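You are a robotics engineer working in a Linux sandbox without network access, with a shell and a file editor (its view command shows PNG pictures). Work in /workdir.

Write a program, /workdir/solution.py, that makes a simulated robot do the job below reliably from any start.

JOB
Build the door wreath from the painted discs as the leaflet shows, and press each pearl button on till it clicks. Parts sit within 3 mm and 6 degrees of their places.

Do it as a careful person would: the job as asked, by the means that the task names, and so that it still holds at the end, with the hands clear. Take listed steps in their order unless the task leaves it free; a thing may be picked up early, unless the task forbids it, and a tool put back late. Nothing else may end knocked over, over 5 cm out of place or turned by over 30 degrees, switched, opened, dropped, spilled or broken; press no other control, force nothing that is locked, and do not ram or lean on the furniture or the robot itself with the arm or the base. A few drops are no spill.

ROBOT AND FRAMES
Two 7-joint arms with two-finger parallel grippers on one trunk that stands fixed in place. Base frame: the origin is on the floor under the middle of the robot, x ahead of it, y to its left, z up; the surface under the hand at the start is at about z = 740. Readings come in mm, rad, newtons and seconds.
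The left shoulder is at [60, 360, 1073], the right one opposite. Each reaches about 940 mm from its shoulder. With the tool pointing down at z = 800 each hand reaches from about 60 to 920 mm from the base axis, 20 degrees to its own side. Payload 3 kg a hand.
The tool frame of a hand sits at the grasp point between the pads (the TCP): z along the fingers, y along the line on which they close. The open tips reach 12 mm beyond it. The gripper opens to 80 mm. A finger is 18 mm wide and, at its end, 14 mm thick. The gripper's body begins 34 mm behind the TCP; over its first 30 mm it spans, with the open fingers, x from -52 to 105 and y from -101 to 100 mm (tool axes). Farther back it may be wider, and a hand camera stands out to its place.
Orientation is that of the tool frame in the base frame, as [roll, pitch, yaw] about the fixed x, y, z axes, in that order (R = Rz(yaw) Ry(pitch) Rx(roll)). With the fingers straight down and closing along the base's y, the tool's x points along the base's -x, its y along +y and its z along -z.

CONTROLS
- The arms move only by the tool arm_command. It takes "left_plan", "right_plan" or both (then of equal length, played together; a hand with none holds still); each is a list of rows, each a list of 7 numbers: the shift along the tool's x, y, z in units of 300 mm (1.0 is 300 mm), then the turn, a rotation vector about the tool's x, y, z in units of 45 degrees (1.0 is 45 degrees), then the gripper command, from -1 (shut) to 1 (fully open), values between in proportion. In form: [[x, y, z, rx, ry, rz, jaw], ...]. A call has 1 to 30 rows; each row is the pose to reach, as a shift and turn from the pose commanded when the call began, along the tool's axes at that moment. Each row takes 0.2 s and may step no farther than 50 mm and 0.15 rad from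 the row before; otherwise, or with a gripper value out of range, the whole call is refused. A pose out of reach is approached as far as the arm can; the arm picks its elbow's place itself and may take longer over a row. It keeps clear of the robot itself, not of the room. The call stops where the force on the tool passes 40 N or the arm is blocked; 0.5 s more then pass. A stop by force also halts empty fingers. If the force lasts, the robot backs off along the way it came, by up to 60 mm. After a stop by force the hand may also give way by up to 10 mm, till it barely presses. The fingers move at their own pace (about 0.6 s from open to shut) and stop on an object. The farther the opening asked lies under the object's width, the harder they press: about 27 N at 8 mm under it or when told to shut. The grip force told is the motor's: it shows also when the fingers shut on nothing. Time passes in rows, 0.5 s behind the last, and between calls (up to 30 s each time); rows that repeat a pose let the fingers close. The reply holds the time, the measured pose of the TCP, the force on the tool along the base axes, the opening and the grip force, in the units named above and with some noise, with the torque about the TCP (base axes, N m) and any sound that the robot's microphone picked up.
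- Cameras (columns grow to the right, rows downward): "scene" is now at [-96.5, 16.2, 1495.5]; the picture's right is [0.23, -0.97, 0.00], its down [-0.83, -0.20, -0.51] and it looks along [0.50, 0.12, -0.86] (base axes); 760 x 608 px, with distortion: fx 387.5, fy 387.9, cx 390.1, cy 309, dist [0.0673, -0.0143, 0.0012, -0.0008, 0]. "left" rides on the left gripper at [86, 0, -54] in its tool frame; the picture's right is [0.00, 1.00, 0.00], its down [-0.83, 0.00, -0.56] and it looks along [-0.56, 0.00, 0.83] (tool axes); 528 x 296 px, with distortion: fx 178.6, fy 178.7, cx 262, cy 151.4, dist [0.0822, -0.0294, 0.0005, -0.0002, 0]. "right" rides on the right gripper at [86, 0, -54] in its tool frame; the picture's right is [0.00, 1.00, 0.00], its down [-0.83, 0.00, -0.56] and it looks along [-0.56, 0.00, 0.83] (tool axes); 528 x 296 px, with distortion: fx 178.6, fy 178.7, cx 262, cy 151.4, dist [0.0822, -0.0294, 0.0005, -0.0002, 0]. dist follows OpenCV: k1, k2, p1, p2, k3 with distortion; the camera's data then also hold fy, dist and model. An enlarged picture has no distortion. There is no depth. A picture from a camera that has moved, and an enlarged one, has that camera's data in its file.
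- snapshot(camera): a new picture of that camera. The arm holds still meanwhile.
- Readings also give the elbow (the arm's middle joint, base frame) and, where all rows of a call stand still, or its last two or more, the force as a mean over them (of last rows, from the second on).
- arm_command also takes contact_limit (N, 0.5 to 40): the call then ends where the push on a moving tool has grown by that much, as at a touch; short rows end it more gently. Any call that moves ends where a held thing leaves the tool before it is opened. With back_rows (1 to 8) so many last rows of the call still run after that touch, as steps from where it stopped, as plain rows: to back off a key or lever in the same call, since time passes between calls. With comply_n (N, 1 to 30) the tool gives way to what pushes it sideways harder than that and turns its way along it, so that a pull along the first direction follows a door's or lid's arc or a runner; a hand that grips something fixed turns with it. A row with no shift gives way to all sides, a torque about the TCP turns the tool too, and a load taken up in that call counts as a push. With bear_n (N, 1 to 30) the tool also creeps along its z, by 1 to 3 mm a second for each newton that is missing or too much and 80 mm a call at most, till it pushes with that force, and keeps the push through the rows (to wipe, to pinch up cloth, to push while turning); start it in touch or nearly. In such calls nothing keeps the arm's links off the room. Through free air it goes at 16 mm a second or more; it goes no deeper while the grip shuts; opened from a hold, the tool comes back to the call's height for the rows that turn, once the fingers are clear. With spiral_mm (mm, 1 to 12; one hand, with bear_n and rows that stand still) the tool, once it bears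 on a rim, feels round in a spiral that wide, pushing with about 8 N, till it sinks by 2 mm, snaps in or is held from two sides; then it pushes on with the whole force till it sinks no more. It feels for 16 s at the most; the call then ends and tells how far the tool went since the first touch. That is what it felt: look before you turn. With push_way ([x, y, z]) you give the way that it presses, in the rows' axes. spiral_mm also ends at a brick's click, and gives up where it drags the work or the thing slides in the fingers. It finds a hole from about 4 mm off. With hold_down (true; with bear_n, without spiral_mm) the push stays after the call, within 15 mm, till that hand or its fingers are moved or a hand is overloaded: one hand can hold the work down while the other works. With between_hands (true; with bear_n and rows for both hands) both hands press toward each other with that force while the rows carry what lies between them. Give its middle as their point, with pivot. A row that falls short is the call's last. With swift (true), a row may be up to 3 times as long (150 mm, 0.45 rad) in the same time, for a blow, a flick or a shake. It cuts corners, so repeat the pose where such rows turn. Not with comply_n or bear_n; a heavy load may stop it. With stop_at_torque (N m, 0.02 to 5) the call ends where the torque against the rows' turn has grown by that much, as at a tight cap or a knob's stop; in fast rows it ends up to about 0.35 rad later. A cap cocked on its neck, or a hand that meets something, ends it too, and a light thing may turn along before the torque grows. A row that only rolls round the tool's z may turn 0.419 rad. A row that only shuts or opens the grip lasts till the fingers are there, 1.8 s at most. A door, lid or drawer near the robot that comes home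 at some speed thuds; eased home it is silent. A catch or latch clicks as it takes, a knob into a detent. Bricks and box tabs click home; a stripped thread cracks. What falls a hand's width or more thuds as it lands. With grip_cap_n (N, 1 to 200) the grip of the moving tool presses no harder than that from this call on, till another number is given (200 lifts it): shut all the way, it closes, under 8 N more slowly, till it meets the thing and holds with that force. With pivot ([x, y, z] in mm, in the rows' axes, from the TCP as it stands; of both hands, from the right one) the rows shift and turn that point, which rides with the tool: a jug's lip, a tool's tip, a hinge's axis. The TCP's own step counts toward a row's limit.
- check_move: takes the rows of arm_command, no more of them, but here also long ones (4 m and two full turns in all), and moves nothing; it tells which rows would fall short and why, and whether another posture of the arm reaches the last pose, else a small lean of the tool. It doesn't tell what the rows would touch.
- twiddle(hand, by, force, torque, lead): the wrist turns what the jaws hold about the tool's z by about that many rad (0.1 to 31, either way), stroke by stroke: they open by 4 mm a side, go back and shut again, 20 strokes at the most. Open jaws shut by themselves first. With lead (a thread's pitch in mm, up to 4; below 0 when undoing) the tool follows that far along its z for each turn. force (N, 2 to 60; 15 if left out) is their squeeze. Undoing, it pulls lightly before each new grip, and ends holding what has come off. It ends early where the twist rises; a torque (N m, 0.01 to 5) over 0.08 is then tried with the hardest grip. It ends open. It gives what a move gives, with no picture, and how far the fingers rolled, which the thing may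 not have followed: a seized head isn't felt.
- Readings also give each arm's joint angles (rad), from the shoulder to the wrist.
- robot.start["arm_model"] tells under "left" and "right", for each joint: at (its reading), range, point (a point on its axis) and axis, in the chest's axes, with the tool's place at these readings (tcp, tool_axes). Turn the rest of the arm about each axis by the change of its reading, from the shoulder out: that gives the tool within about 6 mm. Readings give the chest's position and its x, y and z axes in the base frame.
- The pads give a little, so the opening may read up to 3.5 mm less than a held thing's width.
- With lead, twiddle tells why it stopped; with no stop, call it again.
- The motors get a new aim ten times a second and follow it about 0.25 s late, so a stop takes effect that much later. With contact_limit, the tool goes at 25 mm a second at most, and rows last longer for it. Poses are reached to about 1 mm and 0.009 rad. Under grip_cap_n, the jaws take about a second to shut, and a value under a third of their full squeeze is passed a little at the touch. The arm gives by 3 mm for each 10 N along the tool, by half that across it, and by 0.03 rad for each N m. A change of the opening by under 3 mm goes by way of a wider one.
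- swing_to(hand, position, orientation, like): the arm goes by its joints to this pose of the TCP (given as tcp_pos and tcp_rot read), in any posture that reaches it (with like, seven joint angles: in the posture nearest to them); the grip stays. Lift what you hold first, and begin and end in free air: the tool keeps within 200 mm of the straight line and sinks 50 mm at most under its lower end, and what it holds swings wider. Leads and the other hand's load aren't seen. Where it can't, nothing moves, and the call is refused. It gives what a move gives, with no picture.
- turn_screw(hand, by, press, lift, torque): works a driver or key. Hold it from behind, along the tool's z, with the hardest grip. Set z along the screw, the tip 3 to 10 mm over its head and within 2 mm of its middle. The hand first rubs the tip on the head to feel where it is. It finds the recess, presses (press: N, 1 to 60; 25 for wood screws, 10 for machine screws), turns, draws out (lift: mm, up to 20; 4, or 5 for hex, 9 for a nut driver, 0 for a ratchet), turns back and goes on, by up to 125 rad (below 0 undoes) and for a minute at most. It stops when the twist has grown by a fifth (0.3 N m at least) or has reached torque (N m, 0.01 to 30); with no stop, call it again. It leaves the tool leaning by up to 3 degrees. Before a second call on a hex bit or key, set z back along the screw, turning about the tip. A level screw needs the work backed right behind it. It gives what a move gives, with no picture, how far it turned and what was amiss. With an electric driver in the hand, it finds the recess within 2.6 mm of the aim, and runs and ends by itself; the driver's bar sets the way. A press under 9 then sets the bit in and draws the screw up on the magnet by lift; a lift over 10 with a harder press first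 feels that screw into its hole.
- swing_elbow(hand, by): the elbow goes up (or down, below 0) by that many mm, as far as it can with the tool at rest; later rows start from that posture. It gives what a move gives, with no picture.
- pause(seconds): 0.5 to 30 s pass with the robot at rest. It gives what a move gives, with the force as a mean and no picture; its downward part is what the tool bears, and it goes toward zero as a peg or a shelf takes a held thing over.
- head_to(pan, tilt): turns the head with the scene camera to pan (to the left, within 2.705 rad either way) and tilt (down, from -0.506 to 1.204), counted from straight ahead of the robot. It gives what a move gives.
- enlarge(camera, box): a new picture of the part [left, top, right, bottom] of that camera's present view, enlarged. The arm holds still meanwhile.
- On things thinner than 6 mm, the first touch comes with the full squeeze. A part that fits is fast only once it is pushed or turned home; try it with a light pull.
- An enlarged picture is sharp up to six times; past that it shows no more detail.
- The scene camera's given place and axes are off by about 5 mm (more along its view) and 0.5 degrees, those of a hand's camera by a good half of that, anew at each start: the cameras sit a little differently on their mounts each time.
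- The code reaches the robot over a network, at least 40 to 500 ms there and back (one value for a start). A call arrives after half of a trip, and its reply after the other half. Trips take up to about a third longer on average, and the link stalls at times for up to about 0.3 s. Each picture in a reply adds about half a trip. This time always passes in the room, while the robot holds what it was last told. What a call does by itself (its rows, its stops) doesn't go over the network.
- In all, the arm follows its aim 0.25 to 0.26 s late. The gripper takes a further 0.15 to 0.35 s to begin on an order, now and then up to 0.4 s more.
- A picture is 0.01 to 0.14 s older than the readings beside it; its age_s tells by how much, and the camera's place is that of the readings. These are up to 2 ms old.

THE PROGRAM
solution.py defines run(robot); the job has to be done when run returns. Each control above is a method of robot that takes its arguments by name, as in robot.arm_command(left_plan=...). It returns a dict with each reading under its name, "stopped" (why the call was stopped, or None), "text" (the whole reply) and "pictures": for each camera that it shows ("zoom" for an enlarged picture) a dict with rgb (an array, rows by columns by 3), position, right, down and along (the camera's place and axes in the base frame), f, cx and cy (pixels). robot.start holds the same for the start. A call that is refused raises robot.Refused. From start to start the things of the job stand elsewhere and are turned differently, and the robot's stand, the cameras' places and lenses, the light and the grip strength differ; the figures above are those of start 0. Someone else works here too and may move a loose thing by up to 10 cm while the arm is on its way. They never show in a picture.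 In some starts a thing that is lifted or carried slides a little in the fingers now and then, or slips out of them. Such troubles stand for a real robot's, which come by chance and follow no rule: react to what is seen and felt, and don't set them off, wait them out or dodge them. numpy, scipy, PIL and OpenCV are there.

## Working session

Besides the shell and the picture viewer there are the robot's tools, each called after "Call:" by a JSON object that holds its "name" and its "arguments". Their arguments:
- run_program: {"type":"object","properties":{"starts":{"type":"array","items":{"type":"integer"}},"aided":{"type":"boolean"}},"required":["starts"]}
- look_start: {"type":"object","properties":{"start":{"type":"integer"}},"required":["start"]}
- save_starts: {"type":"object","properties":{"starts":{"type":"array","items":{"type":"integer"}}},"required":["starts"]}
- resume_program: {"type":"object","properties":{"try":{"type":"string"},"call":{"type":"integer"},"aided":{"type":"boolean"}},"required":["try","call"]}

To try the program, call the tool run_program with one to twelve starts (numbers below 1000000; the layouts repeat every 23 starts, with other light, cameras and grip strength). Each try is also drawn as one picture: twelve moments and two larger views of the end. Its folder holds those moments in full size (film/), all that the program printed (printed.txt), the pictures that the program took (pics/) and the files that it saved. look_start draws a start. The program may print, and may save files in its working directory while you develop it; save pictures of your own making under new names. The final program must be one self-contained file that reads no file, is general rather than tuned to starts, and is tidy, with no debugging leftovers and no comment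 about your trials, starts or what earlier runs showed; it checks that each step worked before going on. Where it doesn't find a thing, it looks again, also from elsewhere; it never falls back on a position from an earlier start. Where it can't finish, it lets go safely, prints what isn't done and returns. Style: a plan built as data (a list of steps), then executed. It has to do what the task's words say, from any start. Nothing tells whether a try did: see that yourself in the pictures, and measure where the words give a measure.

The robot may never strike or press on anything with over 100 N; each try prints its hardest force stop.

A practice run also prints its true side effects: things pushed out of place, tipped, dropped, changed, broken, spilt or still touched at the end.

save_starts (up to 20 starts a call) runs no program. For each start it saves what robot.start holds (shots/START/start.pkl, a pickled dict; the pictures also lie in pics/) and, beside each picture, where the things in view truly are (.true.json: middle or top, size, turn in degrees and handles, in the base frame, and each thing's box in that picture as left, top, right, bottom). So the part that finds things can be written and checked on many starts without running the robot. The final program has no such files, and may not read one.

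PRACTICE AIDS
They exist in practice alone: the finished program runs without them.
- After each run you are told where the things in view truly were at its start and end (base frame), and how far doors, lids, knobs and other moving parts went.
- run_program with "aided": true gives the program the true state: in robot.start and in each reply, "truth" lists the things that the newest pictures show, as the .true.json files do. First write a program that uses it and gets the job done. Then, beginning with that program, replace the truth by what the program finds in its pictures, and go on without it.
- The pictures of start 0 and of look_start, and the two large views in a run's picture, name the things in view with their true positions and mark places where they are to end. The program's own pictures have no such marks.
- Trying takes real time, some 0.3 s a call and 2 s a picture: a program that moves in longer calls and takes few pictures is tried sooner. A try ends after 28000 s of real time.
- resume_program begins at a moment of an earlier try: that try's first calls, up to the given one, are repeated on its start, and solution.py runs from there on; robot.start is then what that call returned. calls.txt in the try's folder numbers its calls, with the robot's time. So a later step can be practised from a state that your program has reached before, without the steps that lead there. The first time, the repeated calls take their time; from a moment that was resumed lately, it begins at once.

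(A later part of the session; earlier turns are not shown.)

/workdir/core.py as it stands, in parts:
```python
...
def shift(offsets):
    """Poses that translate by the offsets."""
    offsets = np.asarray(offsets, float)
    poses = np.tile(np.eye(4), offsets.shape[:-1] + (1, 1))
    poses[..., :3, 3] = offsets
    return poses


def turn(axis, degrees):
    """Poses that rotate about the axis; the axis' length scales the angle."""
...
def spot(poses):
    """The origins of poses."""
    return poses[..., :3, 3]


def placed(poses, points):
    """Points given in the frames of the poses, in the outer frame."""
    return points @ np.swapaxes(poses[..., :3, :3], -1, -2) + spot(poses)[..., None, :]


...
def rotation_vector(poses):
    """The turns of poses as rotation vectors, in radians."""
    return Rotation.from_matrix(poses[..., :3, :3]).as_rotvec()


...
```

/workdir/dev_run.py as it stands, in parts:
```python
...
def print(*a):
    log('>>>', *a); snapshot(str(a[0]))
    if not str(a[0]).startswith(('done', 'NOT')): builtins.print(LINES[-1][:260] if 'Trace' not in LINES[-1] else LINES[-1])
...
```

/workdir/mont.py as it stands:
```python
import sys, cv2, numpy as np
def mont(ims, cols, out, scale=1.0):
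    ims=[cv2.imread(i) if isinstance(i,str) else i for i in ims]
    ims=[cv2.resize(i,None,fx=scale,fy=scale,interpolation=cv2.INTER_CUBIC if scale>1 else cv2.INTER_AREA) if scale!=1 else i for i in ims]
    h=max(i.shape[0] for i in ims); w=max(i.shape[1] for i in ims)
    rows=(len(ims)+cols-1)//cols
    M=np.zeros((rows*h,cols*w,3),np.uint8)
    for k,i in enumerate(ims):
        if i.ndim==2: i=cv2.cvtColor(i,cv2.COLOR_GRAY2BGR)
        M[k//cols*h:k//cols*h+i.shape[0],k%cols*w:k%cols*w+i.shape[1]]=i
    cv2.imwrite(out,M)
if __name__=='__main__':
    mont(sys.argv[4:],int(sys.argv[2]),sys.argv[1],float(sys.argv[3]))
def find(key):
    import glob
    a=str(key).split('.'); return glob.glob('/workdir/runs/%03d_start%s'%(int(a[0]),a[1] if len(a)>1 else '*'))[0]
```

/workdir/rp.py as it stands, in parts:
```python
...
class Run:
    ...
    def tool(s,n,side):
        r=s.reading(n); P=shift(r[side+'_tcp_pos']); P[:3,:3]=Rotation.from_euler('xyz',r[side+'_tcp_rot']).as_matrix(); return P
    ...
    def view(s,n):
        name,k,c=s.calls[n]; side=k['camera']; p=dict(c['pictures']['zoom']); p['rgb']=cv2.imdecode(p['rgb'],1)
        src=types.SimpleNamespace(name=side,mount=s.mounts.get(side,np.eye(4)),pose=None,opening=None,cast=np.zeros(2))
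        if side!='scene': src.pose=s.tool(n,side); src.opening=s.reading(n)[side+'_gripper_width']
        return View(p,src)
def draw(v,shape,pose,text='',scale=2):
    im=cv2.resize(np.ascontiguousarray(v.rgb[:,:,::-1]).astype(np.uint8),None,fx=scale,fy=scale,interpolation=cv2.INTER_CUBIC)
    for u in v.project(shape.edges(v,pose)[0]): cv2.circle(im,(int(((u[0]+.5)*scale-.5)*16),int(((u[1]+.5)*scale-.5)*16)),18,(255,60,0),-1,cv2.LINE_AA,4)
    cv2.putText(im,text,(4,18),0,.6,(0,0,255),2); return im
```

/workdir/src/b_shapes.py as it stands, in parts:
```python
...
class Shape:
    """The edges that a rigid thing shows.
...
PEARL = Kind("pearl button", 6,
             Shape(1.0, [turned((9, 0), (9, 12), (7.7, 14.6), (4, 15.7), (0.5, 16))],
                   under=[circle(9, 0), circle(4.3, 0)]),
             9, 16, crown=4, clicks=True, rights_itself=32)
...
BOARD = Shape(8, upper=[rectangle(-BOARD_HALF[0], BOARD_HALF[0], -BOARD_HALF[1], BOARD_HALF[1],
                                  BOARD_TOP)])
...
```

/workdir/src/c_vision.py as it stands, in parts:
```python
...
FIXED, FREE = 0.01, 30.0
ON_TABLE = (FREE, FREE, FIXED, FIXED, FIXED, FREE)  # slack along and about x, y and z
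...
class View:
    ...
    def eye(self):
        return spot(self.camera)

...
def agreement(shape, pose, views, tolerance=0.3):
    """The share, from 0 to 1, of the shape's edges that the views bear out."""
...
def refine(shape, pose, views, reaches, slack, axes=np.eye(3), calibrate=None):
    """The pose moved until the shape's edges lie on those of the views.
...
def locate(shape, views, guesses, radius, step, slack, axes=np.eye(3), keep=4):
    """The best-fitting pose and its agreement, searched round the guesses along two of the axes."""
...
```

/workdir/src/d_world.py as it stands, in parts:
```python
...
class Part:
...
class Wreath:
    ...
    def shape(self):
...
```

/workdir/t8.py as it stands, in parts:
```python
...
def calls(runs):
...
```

```bash
cd /workdir; cat > /tmp/b.py <<'E'
import sys; sys.path.insert(0,'/workdir')
from rp import *
R=Run('11.2'); tiles=[R.view(n) for n in (12,13,14)]; head=tiles[0].source
for t in tiles: t.source=head
print(R.start['pictures']['scene']['f'],[t.focal for t in tiles])
discs=[Part(PINK,shift((506.1,430.3,749))),Part(WHITE,shift((607.9,-191.2,748.5)))]
both = Shape(2.5, upper=[placed(part.pose, line) for part in discs for line in part.kind.shape.upper])
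head.mount=np.eye(4)
offset,f=locate(both, tiles, [np.eye(4)], 36, 2, ON_TABLE); print(spot(offset),f)
head.mount = shift(-spot(offset) @ tiles[0].given[:3, :3])
for it in range(3):
    refine(both, np.eye(4), tiles, (5, 4, 3, 2, 1, 1), [FIXED] * 6, calibrate=head)
    print(spot(head.mount),np.degrees(rotation_vector(head.mount)),[[round(agreement(p.kind.shape,p.pose,[t],1),2) for t in tiles] for p in discs],[agreement(p.kind.shape,p.pose,tiles,1) for p in discs])
mont([draw(t,both,np.eye(4),'',1) for t in tiles],3,'v/a.png',.8)
E
python3 /tmp/b.py
```

```text
340.3 [1050.8, 1039.3, 890.9]
[2.84 4.37 0.  ] 0.5656625200813478
[-6.31 -4.71 -1.22] [-0.44  0.38 -0.06] [[np.float64(0.89), np.float64(0.89), 0.0], [0.0, np.float64(0.22), np.float64(0.29)]] [np.float64(0.8952357963084044), np.float64(0.27902062434279495)]
[-7.06 -5.05 -1.15] [-0.45  0.41 -0.06] [[np.float64(0.89), np.float64(0.89), 0.0], [0.0, np.float64(0.22), np.float64(0.3)]] [np.float64(0.8962152028952572), np.float64(0.28458087368051793)]
[-7.36 -5.22 -1.39] [-0.47  0.43 -0.06] [[np.float64(0.89), np.float64(0.89), 0.0], [0.0, np.float64(0.21), np.float64(0.3)]] [np.float64(0.8957175282629317), np.float64(0.28306250258282184)]
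```

View /workdir/v/a.png

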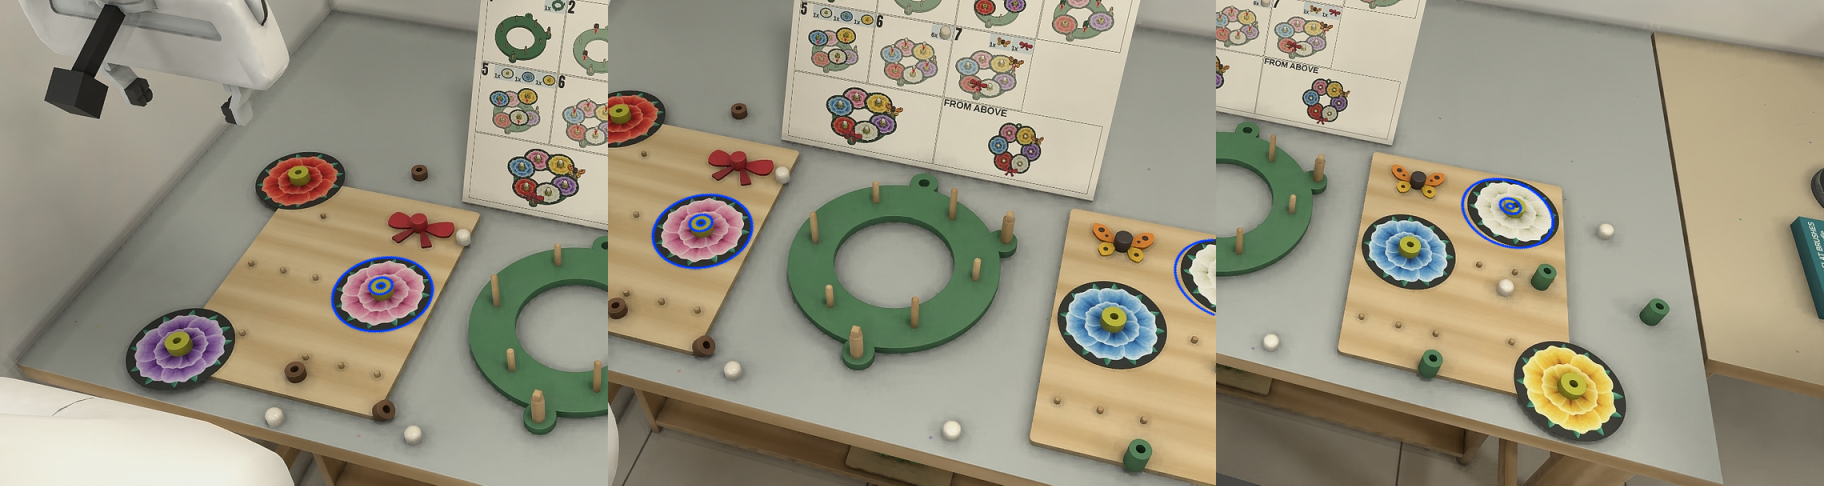

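```bash
cd /workdir; cat > /tmp/a.py <<'E'
import sys; sys.path.insert(0,'/workdir')
from rp import *
R=Run('11.0')
C={s:R.tool(0,s) for s in('left','right')}
for n,(name,k,c) in enumerate(R.calls[1:],1):
    if name=='swing_to': C[k['hand']]=R.tool(n,k['hand'])
    if name=='arm_command':
        s='left' if 'left_plan' in k else 'right'; r=np.array(k[s+'_plan'][-1]); A=R.tool(n-1,s); Bp=R.tool(n,s); step=shift(r[:3]*300)@turn(r[3:6],45)
        G=A@step; C[s]=C[s]@step
        if 224<n<300: print(n,s,len(k[s+'_plan']),'cl' if 'contact_limit' in k else '  ','step',spot(G)-spot(A),'err vs measured',spot(Bp)-spot(G),'vs commanded',spot(Bp)-spot(C[s]),np.degrees(rotation_vector(Bp@inv(C[s]))),'STOP' if c['stopped'] else '')
        if c['stopped'] or norm(r[:3])>.3: C[s]=Bp
E
python3 /tmp/a.py
```

```text
225 left 10    step [ 171.12   73.17 -275.62] err vs measured [-0.22 -0.37  1.12] vs commanded [-0.52  0.68  0.74] [0.05 0.26 0.01] 
227 left 3    step [-3.25  8.11 -9.1 ] err vs measured [0.75 0.69 0.1 ] vs commanded [0.75 0.69 0.1 ] [ 0.29 -0.27  0.32] 
229 left 1    step [ -0.5  -1.8 -25.1] err vs measured [-0.5 -0.7  0.1] vs commanded [0.38 0.11 0.19] [-0.07 -0.23  0.13] 
230 left 1    step [ 0.5  0.7 -0.1] err vs measured [ 0.  1. -1.] vs commanded [ 0.39  1.11 -0.8 ] [ 0.04 -0.06 -0.07] 
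231 left 1    step [-0. -1.  1.] err vs measured [0.7 0.3 0.1] vs commanded [ 1.09  1.41 -0.7 ] [ 0.32 -0.32  0.25] 
232 left 1    step [-0.7 -0.3 -0.1] err vs measured [-0.3 -0.9 -0.2] vs commanded [ 0.79  0.51 -0.9 ] [-0.03 -0.29  0.06] 
233 left 7 cl step [  0.3   0.9 -19.8] err vs measured [ 0.1 -0.8  0. ] vs commanded [ 1.   -0.29 -0.9 ] [ 0.12 -0.09 -0.14] 
234 left 1    step [0. 0. 0.] err vs measured [-0.1  0.4 -0.3] vs commanded [ 0.9   0.11 -1.2 ] [ 0.12 -0.09  0.38] 
235 left 4    step [ 0.  0. 14.] err vs measured [-0.7  0.1  0.2] vs commanded [ 0.17  0.18 -1.  ] [ 0.12 -0.09  0.38] 
236 left 3    step [-0.  0. 30.] err vs measured [0.8 0.1 0.4] vs commanded [ 0.93  0.21 -0.6 ] [0.06 0.01 0.38] 
237 left 16    step [-133.92 -365.14   30.21] err vs measured [-3.88  0.44 -1.11] vs commanded [-0.52 -0.28 -2.09] [ 0.09 -0.08  0.14] 
240 left 3    step [-55.99  36.95  -0.  ] err vs measured [ 0.89 -0.25 -0.8 ] vs commanded [ 0.89 -0.25 -0.8 ] [ 0.15 -0.26 -0.24] 
241 left 2    step [ -0.89   0.25 -30.38] err vs measured [-0.51  0.05  0.48] vs commanded [ 0.53 -0.12 -0.33] [-0.27 -0.11  0.03] 
242 left 1    step [ 0.51 -0.05 -0.48] err vs measured [ 0.39  0.15 -0.52] vs commanded [ 0.92  0.03 -0.85] [-0.   -0.17 -0.22] 
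243 left 1    step [-0.39 -0.15  0.52] err vs measured [0.39 0.15 0.48] vs commanded [ 1.31  0.19 -0.37] [ 0.27 -0.23  0.06] 
244 left 1    step [-0.39 -0.15 -0.48] err vs measured [-0.31  0.25  0.28] vs commanded [ 1.01  0.44 -0.1 ] [ 0.08 -0.15 -0.07] 
245 left 9 cl step [  0.31  -0.25 -25.98] err vs measured [0.19 0.05 0.38] vs commanded [1.27 0.52 0.28] [-0.21 -0.   -0.2 ] STOP
246 left 1    step [0. 0. 0.] err vs measured [ 0. -0.  0.] vs commanded [ 0. -0.  0.] [-0.  0. -0.] 
247 left 4    step [-0.  0. 35.] err vs measured [-0.2  0.1 -0.8] vs commanded [-0.2  0.1 -0.8] [-0.03 -0.05  0.  ] 
249 left 7    step [ 95.57 191.2    2.26] err vs measured [-0.67  0.5   1.14] vs commanded [-0.87  0.6   0.32] [-0.05 -0.02  0.22] 
251 left 3    step [-4.46  6.77 -9.5 ] err vs measured [-0.14  0.53 -0.1 ] vs commanded [-0.14  0.53 -0.1 ] [ 0.06 -0.22 -0.01] 
253 left 1    step [  0.42  -1.41 -24.9 ] err vs measured [-0.02 -0.09  0.4 ] vs commanded [-0.07  0.47  0.31] [ 0.08 -0.25 -0.02] 
254 left 1    step [ 0.02  0.09 -0.4 ] err vs measured [ 0.68 -0.09 -0.2 ] vs commanded [0.61 0.38 0.11] [ 0.19 -0.2  -0.03] 
255 left 1    step [-0.68  0.09  0.2 ] err vs measured [-0.52 -0.29 -0.3 ] vs commanded [ 0.09  0.09 -0.19] [ 0.29 -0.14 -0.04] 
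256 left 1    step [0.52 0.29 0.3 ] err vs measured [ 0.78 -0.09  0.8 ] vs commanded [0.87 0.   0.62] [ 0.39 -0.09 -0.06] 
257 left 7 cl step [ -0.78   0.09 -20.8 ] err vs measured [-0.02 -0.29 -0.3 ] vs commanded [ 0.88 -0.14  0.32] [ 0.4   0.06 -0.07] 
258 left 1    step [0. 0. 0.] err vs measured [-0.  -0.1  0.2] vs commanded [ 0.88 -0.24  0.52] [ 0.4   0.06 -0.07] 
259 left 4    step [ 0.  0. 14.] err vs measured [ 0.2  0.2 -0.3] vs commanded [ 1.09 -0.14  0.22] [ 0.49 -0.03 -0.07] 
260 left 3    step [-0.  0. 30.] err vs measured [-0.5 -0.2 -0.3] vs commanded [ 0.58 -0.6  -0.08] [ 0.49 -0.03 -0.07] 
261 left 11    step [ 120.65 -256.83   31.39] err vs measured [-0.15 -0.17  2.11] vs commanded [ 0.1  -1.19 -0.1 ] [ 0.25 -0.28  0.  ] 
264 left 3    step [-40.78  59.25   0.  ] err vs measured [ 0.28  0.15 -0.8 ] vs commanded [ 0.28  0.15 -0.8 ] [-0.21  0.23  0.08] 
265 left 2    step [ -0.28  -0.15 -33.5 ] err vs measured [-0.52  0.35  0.3 ] vs commanded [-0.36  0.37 -0.5 ] [-0.12  0.02  0.16] 
266 left 1    step [ 0.52 -0.35 -0.3 ] err vs measured [ 0.68 -0.05  0.5 ] vs commanded [ 0.32  0.32 -0.  ] [-0.1  -0.09  0.24] 
267 left 1    step [-0.68  0.05 -0.5 ] err vs measured [ 0.18  0.55 -0.5 ] vs commanded [ 0.5   0.87 -0.51] [-0.15  0.31 -0.13] 
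268 left 1    step [-0.18 -0.55  0.5 ] err vs measured [0.28 0.25 0.5 ] vs commanded [ 0.79  1.12 -0.01] [-0.13  0.2  -0.05] 
269 left 9 cl step [ -0.28  -0.25 -26.2 ] err vs measured [-0.72 -0.45  0.4 ] vs commanded [-0.02  0.61  0.39] [-0.11  0.09  0.03] 
270 left 1    step [ 0.  0. -0.] err vs measured [-0.1  0.1  0. ] vs commanded [-0.12  0.71  0.39] [-0.11  0.09  0.03] 
271 left 4    step [ 0.  0. 35.] err vs measured [ 0.2 -0.1 -1. ] vs commanded [ 0.14  0.68 -0.61] [-0.11  0.09  0.03] 
273 left 11    step [-174.41  327.82    2.16] err vs measured [ 0.31 -0.02  1.14] vs commanded [0.28 0.57 0.19] [ 0.1   0.11 -0.14] 
275 left 3    step [-8.09  0.66 -9.5 ] err vs measured [-0.21 -0.16 -0.9 ] vs commanded [-0.21 -0.16 -0.9 ] [-0.09 -0.    0.02] 
277 left 1    step [  1.23   0.24 -24.1 ] err vs measured [-0.23 -0.44  1.  ] vs commanded [-0.44 -0.65  0.11] [-0.29 -0.12  0.05] 
278 left 1    step [ 0.23  0.44 -1.  ] err vs measured [ 0.47  0.26 -1.2 ] vs commanded [ 0.04 -0.39 -1.09] [ 0.09 -0.    0.01] 
279 left 1    step [-0.47 -0.26  1.2 ] err vs measured [-0.43  0.16  0.3 ] vs commanded [-0.39 -0.24 -0.79] [-0.   -0.    0.05] 
280 left 1    step [ 0.43 -0.16 -0.3 ] err vs measured [-0.23  0.16  0.4 ] vs commanded [-0.62 -0.08 -0.39] [-0.09 -0.12  0.08] 
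281 left 7 cl step [  0.23  -0.16 -20.4 ] err vs measured [ 0.87  0.26 -0.2 ] vs commanded [ 0.3   0.14 -0.58] [-0.18 -0.12  0.11] 
282 left 1    step [-0.  0.  0.] err vs measured [0.1 0.1 0.1] vs commanded [ 0.4   0.24 -0.48] [-0.18 -0.12  0.11] 
283 left 4    step [-0.  0. 14.] err vs measured [-0.7 -0.2  0.3] vs commanded [-0.33  0.09 -0.18] [-0.18 -0.12 -0.01] 
284 left 3    step [ 0.  0. 30.] err vs measured [ 0.1 -0.5  0.4] vs commanded [-0.29 -0.32  0.22] [-0.18 -0.12 -0.01] 
285 left 20    step [  71.97 -403.48  160.5 ] err vs measured [ 1.73 -0.12 -1.2 ] vs commanded [1.02 0.03 0.41] [-0.13  0.04 -0.11] 
286 left 10    step [  23.97 -143.98 -129.19] err vs measured [ 1.43  1.08 -0.51] vs commanded [ 1.43  1.08 -0.51] [ 0.   -0.01  0.1 ] 
289 left 3    step [-3.42 71.54  0.  ] err vs measured [-1.18 -0.74  0.5 ] vs commanded [-1.18 -0.74  0.5 ] [-0.2   0.1   0.09] 
290 left 2    step [  1.18   0.74 -30.68] err vs measured [0.32 0.16 0.68] vs commanded [-0.92 -0.68  1.17] [-0.17 -0.21  0.06] 
291 left 1    step [-0.32 -0.16 -0.68] err vs measured [ 0.32  0.46 -0.32] vs commanded [-0.6  -0.22  0.85] [0.2  0.25 0.16] 
292 left 1    step [-0.32 -0.46  0.32] err vs measured [-0.28 -0.34  1.18] vs commanded [-0.88 -0.55  2.03] [ 0.23 -0.06  0.13] 
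293 left 1    step [ 0.28  0.34 -1.18] err vs measured [-0.28 -0.04 -0.72] vs commanded [-1.16 -0.58  1.31] [0.09 0.16 0.22] 
294 left 9 cl step [  0.28   0.04 -24.98] err vs measured [ 0.52 -0.34  0.28] vs commanded [-0.71 -0.88  1.58] [ 0.12 -0.15  0.2 ] STOP
295 left 1    step [ 0. -0.  0.] err vs measured [ 0.  0. -0.] vs commanded [ 0.  0. -0.] [0. 0. 0.] 
296 left 4    step [ 0. -0. 35.] err vs measured [-0.3  0.8 -1. ] vs commanded [-0.3  0.8 -1. ] [-0.  0. -0.] 
298 left 9    step [   0.39 -292.29    7.77] err vs measured [-0.89 -1.91  0.93] vs commanded [-1.19 -1.11 -0.07] [ 0.02  0.27 -0.21] 
```

```bash
cd /workdir; grep -E 'fixture|find_ring' runs/011_start1/log.txt | sed -n '8,24p'; cat > /tmp/a.py <<'E'
import sys; sys.path.insert(0,'/workdir')
from rp import *
R=Run('11.1'); ims=[]
W=[w for w in R.worlds if w['n']<=507][-1]
for n in (507,509):
    ims.append(draw(R.view(n),Shape(2,upper=BOARD.upper),W['boards'][1],str(n),1))
for who,nm,ns,g,pose,fit in R.fits:
    if who=='fixture' and 120<ns[0]<140 and pose[1,3]<0: ims.append(draw(R.view(ns[0]),BOARD,pose,str(ns),1))
    if who=='sightings' and nm.startswith('pearl') and norm(spot(pose)[:2]-(556,56))<20 and len(ims)<4: ims.append(draw(R.view(ns[0]),PEARL.shape,pose,f'{ns} {fit:.2f}',1))
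mont(ims,2,'v/a.png',1.1)
E
python3 /tmp/a.py
```

```text
[63 76s]    fixture  [547.4 135.2 740. ] yaw 0.1 fit 0.85
[63 76s]    fixture  [738.9 140.9 740. ] yaw 0.4 fit 0.62
[64 76s]    find_ring  [547.7 144.3 740. ] yaw -0.0 fit 0.82
[67 76s]    fixture  [555.2 455.8 740. ] yaw 0.0 fit 0.74
[67 76s]    fixture  [ 555.7 -185.5  740. ] yaw 0.8 fit 0.68
[127 148s]    fixture  [547.4 135.2 740. ] yaw 0.1 fit 0.82
[127 148s]    fixture  [738.9 141.  740. ] yaw 0.4 fit 0.62
[128 148s]    find_ring  [526.4 175.8 740. ] yaw -93.1 fit 0.21
[129 148s]    find_ring  [473.7 161.6 740. ] yaw -0.6 fit 0.81
[132 148s]    fixture  [555.2 455.8 740. ] yaw 0.0 fit 0.74
[132 148s]    fixture  [ 555.7 -185.5  739.9] yaw 0.8 fit 0.69
[519 694s]    fixture  [547.6 135.  740. ] yaw 0.1 fit 0.83
[519 694s]    fixture  [738.9 140.7 740. ] yaw 0.4 fit 0.61
[520 694s]    find_ring  [477.7 159.8 740. ] yaw 0.5 fit 0.78
[523 694s]    fixture  [555.2 455.6 740.1] yaw 0.0 fit 0.71
[523 694s]    fixture  [ 555.7 -185.3  739.9] yaw 0.8 fit 0.82
[674 900s]    fixture  [547.7 127.4 740. ] yaw 0.1 fit 0.76
```

View /workdir/v/a.png

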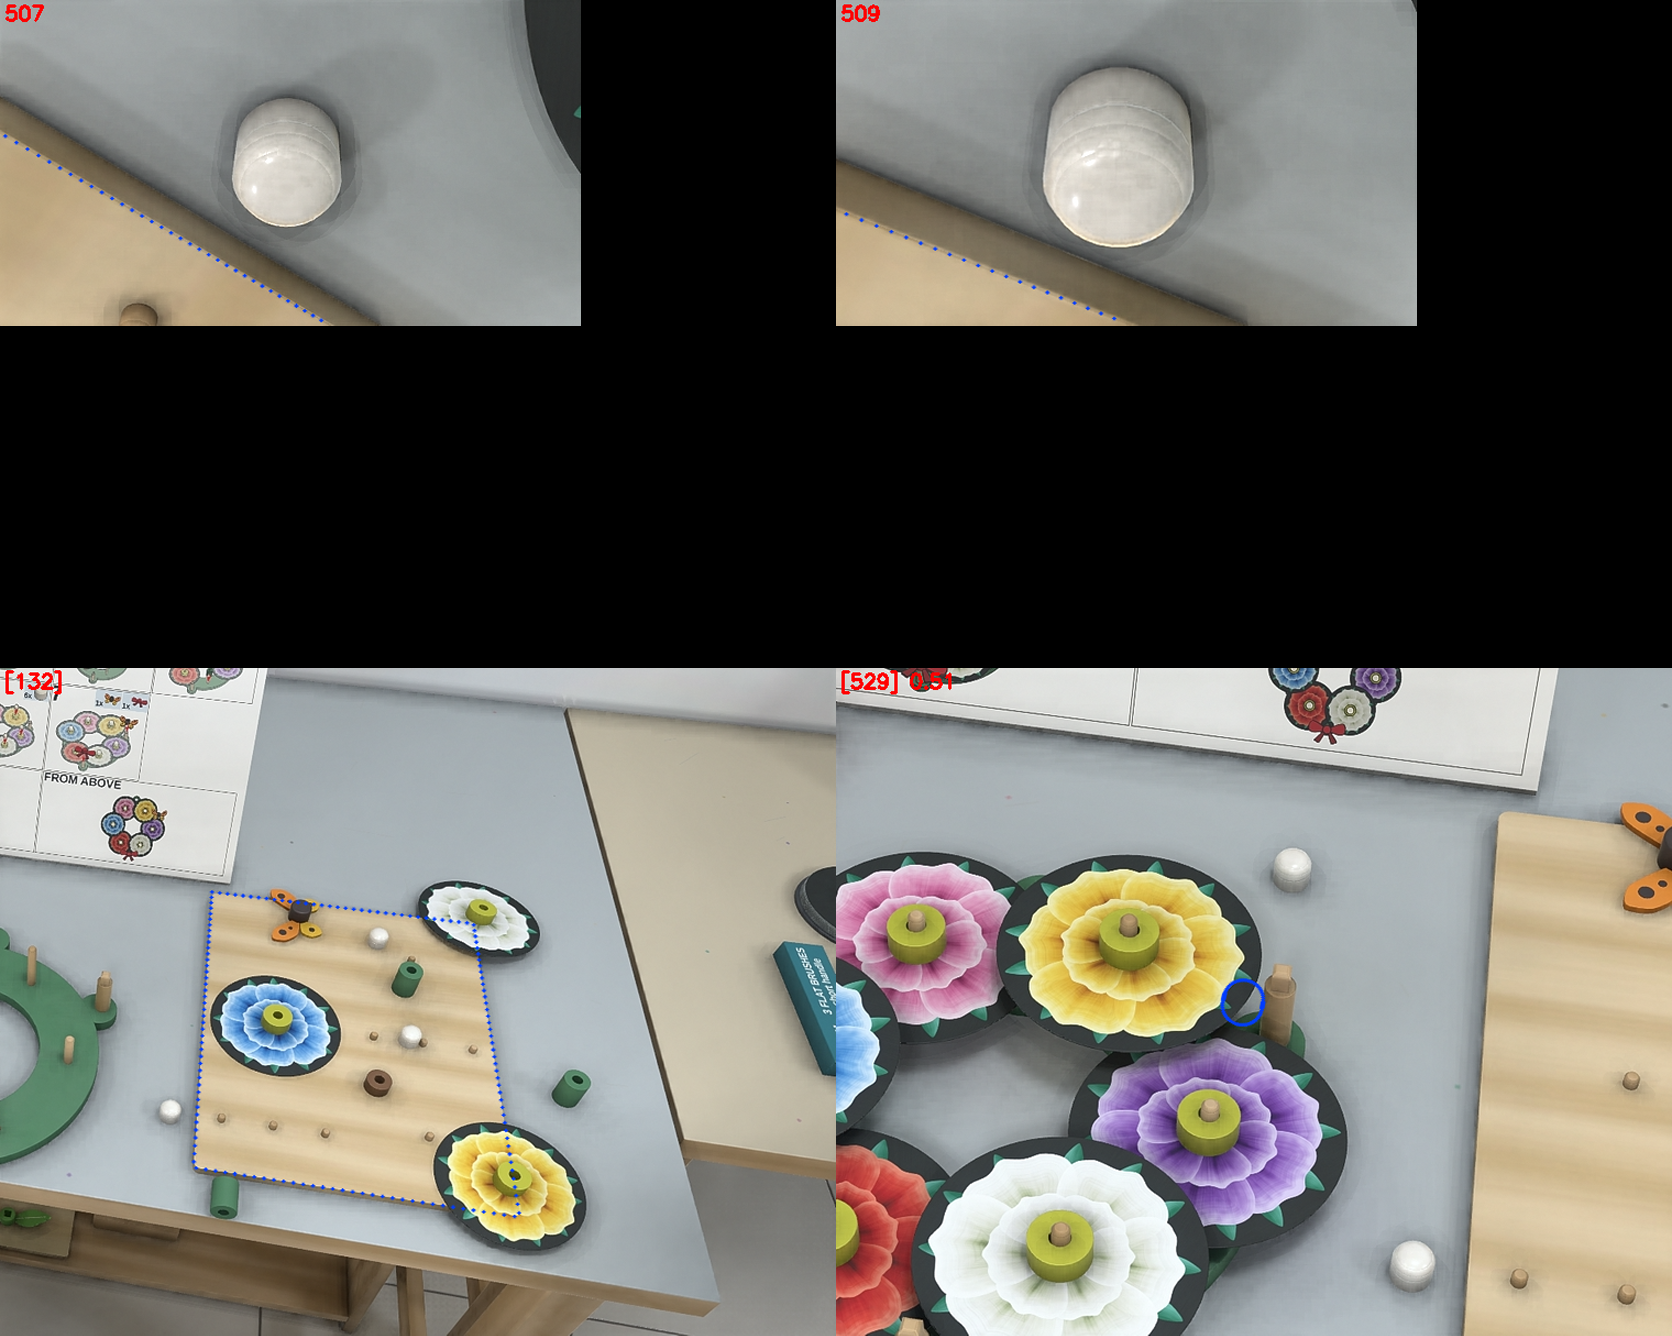

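```bash
cd /workdir && ls && wc -l src/*.py && cat src/a_geometry.py src/b_shapes.py
```

```text
__pycache__
calls.py
core.py
dev_collect.py
dev_rec.py
dev_run.py
ed.py
mk.sh
mont.py
old
ov.py
pics
rec.py
rp.py
runs
shots
solution.py
src
start0
t1.py
t10.py
t2.py
t3.py
t4.py
t5.py
t6.py
t7.py
t8.py
t9.py
v
   90 src/a_geometry.py
  192 src/b_shapes.py
  223 src/c_vision.py
  204 src/d_world.py
  347 src/e_hands.py
  111 src/f_finding.py
  265 src/g_survey.py
  187 src/h_planning.py
  193 src/i_builder.py
 1812 total
"""Build the door wreath with a two-armed robot.

Lengths are in mm, angles in degrees, and a pose is a 4 x 4 matrix in the robot's base frame.
PLAN lists the leaflet's steps; Builder carries them out and checks each one.
"""
from dataclasses import dataclass
from itertools import accumulate, product

import cv2
import numpy as np
from numpy.linalg import inv, norm
from scipy.optimize import linear_sum_assignment
from scipy.spatial.transform import Rotation

# ------------------------------------------------------------------------------------ poses

X, Y, Z = np.eye(3)


class Setback(Exception):
    """An action did not work out; the step may be tried again."""


def shift(offsets):
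    """Poses that translate by the offsets."""
    offsets = np.asarray(offsets, float)
    poses = np.tile(np.eye(4), offsets.shape[:-1] + (1, 1))
    poses[..., :3, 3] = offsets
    return poses


def turn(axis, degrees):
    """Poses that rotate about the axis; the axis' length scales the angle."""
    vectors = np.radians(degrees)[..., None] * axis
    poses = shift(np.zeros_like(vectors))
    matrices = Rotation.from_rotvec(vectors.reshape(-1, 3)).as_matrix()
    poses[..., :3, :3] = matrices.reshape(vectors.shape + (3,))
    return poses


def spot(poses):
    """The origins of poses."""
    return poses[..., :3, 3]


def placed(poses, points):
    """Points given in the frames of the poses, in the outer frame."""
    return points @ np.swapaxes(poses[..., :3, :3], -1, -2) + spot(poses)[..., None, :]


def unit(vectors):
    return vectors / (norm(vectors, axis=-1, keepdims=True) + 1e-9)


def dot(a, b):
    return (a * b).sum(-1)


def angle_between(a, b):
    return np.degrees(np.arccos(np.clip(dot(unit(a), unit(b)), -1, 1)))


def tilt(poses):
    """How far the z axes of poses are from pointing up."""
    return angle_between(poses[..., :3, 2], Z)


def heading(vectors):
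    return np.degrees(np.arctan2(vectors[..., 1], vectors[..., 0]))


def polar(radius, degrees, height=0.0):
    angle = np.radians(degrees)
    return np.stack(np.broadcast_arrays(radius * np.cos(angle), radius * np.sin(angle), height), -1)


def rotation_vector(poses):
    """The turns of poses as rotation vectors, in radians."""
    return Rotation.from_matrix(poses[..., :3, :3]).as_rotvec()


def grid(xs, ys, z=0.0):
    return np.array(list(product(xs, ys, [z])), float)


def fingers_down(yaw=0.0, pitch=0.0):
    """Tool poses that point down; a positive pitch raises the camera's side."""
    return turn(Z, yaw) @ turn(Y, 180.0 + np.asarray(pitch))


# ----------------------------------------------------------------------------------- shapes


def circle(radius, height, centre=(0, 0), start=0, end=360):
    return polar(radius, np.linspace(start, end, 73), height) + [*centre, 0]


def rectangle(x0, x1, y0, y1, height):
    return np.array([(x0, y0, height), (x1, y0, height), (x1, y1, height), (x0, y1, height),
                     (x0, y0, height)], float)


def mirrored(*lines):
    return [np.asarray(line) * [1, side, 1] for line in lines for side in (1, -1)]


def flat(height, *corners):
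    return np.array([(x, y, height) for x, y in corners])


def turned(*profile, centre=(0, 0)):
    """The vertices of a convex turned solid, from its (radius, height) profile."""
    return np.vstack([circle(radius, height, centre)[:-1:2] for radius, height in profile])


def along(line, spacing):
    """Evenly spaced points on a polyline, and its direction at each."""
    legs = np.diff(line, axis=0)
    run = np.r_[0, np.cumsum(norm(legs, axis=1))]
    count = max(int(run[-1] / spacing), 6)
    marks = (np.arange(count) + 0.5) * run[-1] / count
    leg = np.searchsorted(run, marks) - 1
    directions = unit(legs[leg])
    return line[leg] + directions * (marks - run[leg])[:, None], directions


class Shape:
    """The edges that a rigid thing shows.

    They are the silhouettes of its convex solids and the lines on its upper and under faces.
    Covers are upright cylinders (x, y, radius, bottom, top) that hide what lies behind them.
    """

    def __init__(self, spacing, solids=(), upper=(), under=(), covers=()):
        self.spacing, self.solids, self.upper, self.under = spacing, solids, upper, under
        self.covers = np.reshape(covers, (-1, 5))
        self.lines = [[along(line, spacing) for line in lines] for lines in (upper, under)]

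    def edges(self, view, pose):
        """Points on the edges that the view shows, and the edges' normals in its picture."""
        eye = placed(inv(pose), view.eye[None])[0]
        pieces = [(np.zeros((0, 3)), np.zeros((0, 3)))]
        for solid in self.solids:
            pixels = view.project(placed(pose, solid)).astype(np.float32)
            hull = cv2.convexHull(pixels, returnPoints=False)[:, 0]
            pieces.append(along(solid[np.r_[hull, hull[0]]], self.spacing))
        for lines, facing in zip(self.lines, (1, -1)):
            pieces += [line for line in lines if facing * unit(eye - line[0][0])[2] > 0.12]
        points, directions = (np.vstack(column) for column in zip(*pieces))
        shown = ~self.covered(points, eye)
        points, directions = placed(pose, points[shown]), directions[shown] @ pose[:3, :3].T
        tangents = unit(view.project(points + 0.1 * directions) - view.project(points))
        shown = view.shows(points)
        return points[shown], tangents[shown, ::-1] * [1, -1]

    def covered(self, points, eye):
        rays = (eye - points)[:, None]
        centres = self.covers[:, :2] - points[:, None, :2]
        rise = np.maximum(rays[..., 2], 1e-6)
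        enter = np.maximum(self.covers[:, 3] - points[:, None, 2], 0.3) / rise
        leave = (self.covers[:, 4] - points[:, None, 2]) / rise
        nearest = dot(centres, rays[..., :2]) / (dot(rays[..., :2], rays[..., :2]) + 1e-9)
        miss = norm(np.clip(nearest, enter, leave)[..., None] * rays[..., :2] - centres, axis=-1)
        return ((leave > enter) & (miss < self.covers[:, 2] - 0.3)).any(1)


@dataclass(eq=False)
class Kind:
    """A kind of loose part. Its origin is the middle of its underside."""
    name: str
    count: int
    shape: Shape
    radius: float  # of the round body that the fingers hold
    height: float
    span: float = 0.0  # radius of the plate or wings round the body
    deck: float = 0.0  # their thickness
    crown: float = 0.0  # height of the body's rounded top
    reversible: bool = False
    keyed: bool = False  # fits its post only when turned right
    clicks: bool = False
    rights_itself: float = 0.0  # the tilt from which it falls back on its underside

    @property
    def extent(self):
        return max(self.span, self.radius)

    def lowest(self, poses):
        """The height of the part's lowest point in each pose."""
        return placed(poses, np.vstack([*self.shape.solids, circle(0.9 * self.span, 0)]))[..., 2].min(-1)


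BORE = 4.54


def spacer(name, height, rights_itself):
    shape = Shape(1.2, [turned((10.45, 0), (10.9, 0.45), (10.9, height - 0.45), (10.45, height))],
                  upper=[circle(10.77, height - 0.13), circle(BORE, height)],
                  under=[circle(10.77, 0.13), circle(BORE, 0)])
    return Kind(name, 3, shape, 10.9, height, reversible=True, rights_itself=rights_itself)


def disc(colour):
    shape = Shape(2.5, [turned((13.4, 1.2), (13.4, 14))], covers=[(0, 0, 13.4, 0, 14)],
                  upper=[circle(13.4, 14), circle(BORE, 14), circle(60, 1.0)])
    return Kind(colour + " disc", 1, shape, 13.4, 14, span=60, deck=1.2, rights_itself=30)


def ornament(name, span, *lines):
    knob = turned((10.45, 4.5), (10.45, 16.3), (10, 17.3), (9, 17.7))
    shape = Shape(1.8, [knob], upper=mirrored(*lines), covers=[(0, 0, 10.45, 0, 17.5)])
    return Kind(name, 1, shape, 10.45, 17.7, span=span, deck=4.5, crown=1.4, keyed=True,
                rights_itself=30)


SHORT = spacer("short spacer", 12, rights_itself=40)
TALL = spacer("tall spacer", 28, rights_itself=24)
DISCS = RED, PINK, VIOLET, WHITE, BLUE, YELLOW = [
    disc(colour) for colour in ("red", "pink", "violet", "white", "blue", "yellow")]
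PEARL = Kind("pearl button", 6,
             Shape(1.0, [turned((9, 0), (9, 12), (7.7, 14.6), (4, 15.7), (0.5, 16))],
                   under=[circle(9, 0), circle(4.3, 0)]),
             9, 16, crown=4, clicks=True, rights_itself=32)
BOW = ornament(
    "bow", 45,
    flat(4, (7.8, 10.9), (15.1, 24.4), (17.9, 32.1), (18.3, 38.2), (14.1, 41.7), (7.7, 43.9),
         (0.1, 43.9), (-5.9, 42.2), (-9, 36.2), (-9.9, 28.9), (-5.6, 11.8)),
    flat(3, (-7.8, 10.6), (-26.3, 27), (-29.1, 26.9), (-31, 21.8), (-34, 17.3), (-32.4, 14.3),
         (-11.1, 5.6)))
BUTTERFLY = ornament(
    "butterfly", 45,
    flat(4.2, (10.1, 9), (17.2, 14.5), (26, 23), (27.6, 29.7), (27.5, 35.4), (21, 36.6),
         (14, 35.8), (2.6, 26.7), (0.9, 19), (0.3, 12)),
    flat(3.9, (-0.3, 12), (-1.2, 22.2), (-11.5, 27.1), (-21.5, 20.4), (-18, 10.7), (-8.9, 7.7)),
    circle(4, 4.5, (16.9, 26)), circle(2.2, 4.5, (8.9, 19)), circle(3, 4.2, (-12.1, 18)))
KINDS = [SHORT, TALL, *DISCS, PEARL, BOW, BUTTERFLY]


# The fixtures' origins are on the table. The ring's x axis points at its hanger.
TABLE_HEIGHT = 740.0
RING_TOP, RING_INNER, RING_OUTER = 13.8, 71.2, 125.0
HANGER = (134.2, 0)
BOARD_TOP, BOARD_HALF = 9.2, (167.3, 131.5)
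BOARD_PINS = [(103, 65), (0, -65), (-103, 65), (118, -65),
              *[(x, y + step) for x, y in ((0, 68), (-114.5, -67)) for step in (-44, 0, 44)]]
TABLE_FRONT, TABLE_HALF = -200.0, 600.0
TABLE = Shape(12, upper=[flat(0, (TABLE_FRONT, 400), (TABLE_FRONT, -TABLE_HALF), (300, -TABLE_HALF))])
LEAFLET_AHEAD, LEAFLET_HALF, LEAFLET_TOP, LEAFLET_SLOPE = 191.0, 210.0, 265.5, 1.732
LEAFLET = Shape(8, upper=[frame[:, [0, 1, 0]] / [LEAFLET_SLOPE, 1, 1] for frame in (
    rectangle(5.7, LEAFLET_TOP, -LEAFLET_HALF, LEAFLET_HALF, 0), rectangle(12.7, 238.7, -201, 201, 0))])
BOARD_PLACES = [(8, 315, 0), (8, -315, 0)]
BOARD = Shape(8, upper=[rectangle(-BOARD_HALF[0], BOARD_HALF[0], -BOARD_HALF[1], BOARD_HALF[1],
                                  BOARD_TOP)])


@dataclass(frozen=True)
class Peg:
    """A round peg or a square-tipped post on the ring."""
    bearing: float
    top: float
    square: bool = False

    @property
    def offset(self):
        return polar(138 if self.square else 98, self.bearing)

    def solids(self, level):
        """Its solids above the level."""
        centre, top = self.offset[:2], self.top
        if not self.square:
            return [turned((4, level), (4, top - 1.8), (2.7, top), centre=centre)]
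        tip = [rectangle(-half, half, -half, half, z)[:4] + self.offset
               for half, z in ((4, POST_SHOULDER), (4, top - 1.7), (2.8, top))]
        return [np.vstack(tip), turned((7, RING_TOP), (7, POST_SHOULDER), centre=centre)]


POST_SHOULDER = 50.2
SHORT_PEGS = RED_PEG, PINK_PEG, VIOLET_PEG = [Peg(bearing, 47.5) for bearing in (150, 30, -90)]
TALL_PEGS = WHITE_PEG, BLUE_PEG, YELLOW_PEG = [Peg(bearing, 63.5) for bearing in (-150, 90, -30)]
POSTS = BUTTERFLY_POST, BOW_POST = [Peg(bearing, 61.6, square=True) for bearing in (-60, 180)]
PEGS = SHORT_PEGS + TALL_PEGS + POSTS
```

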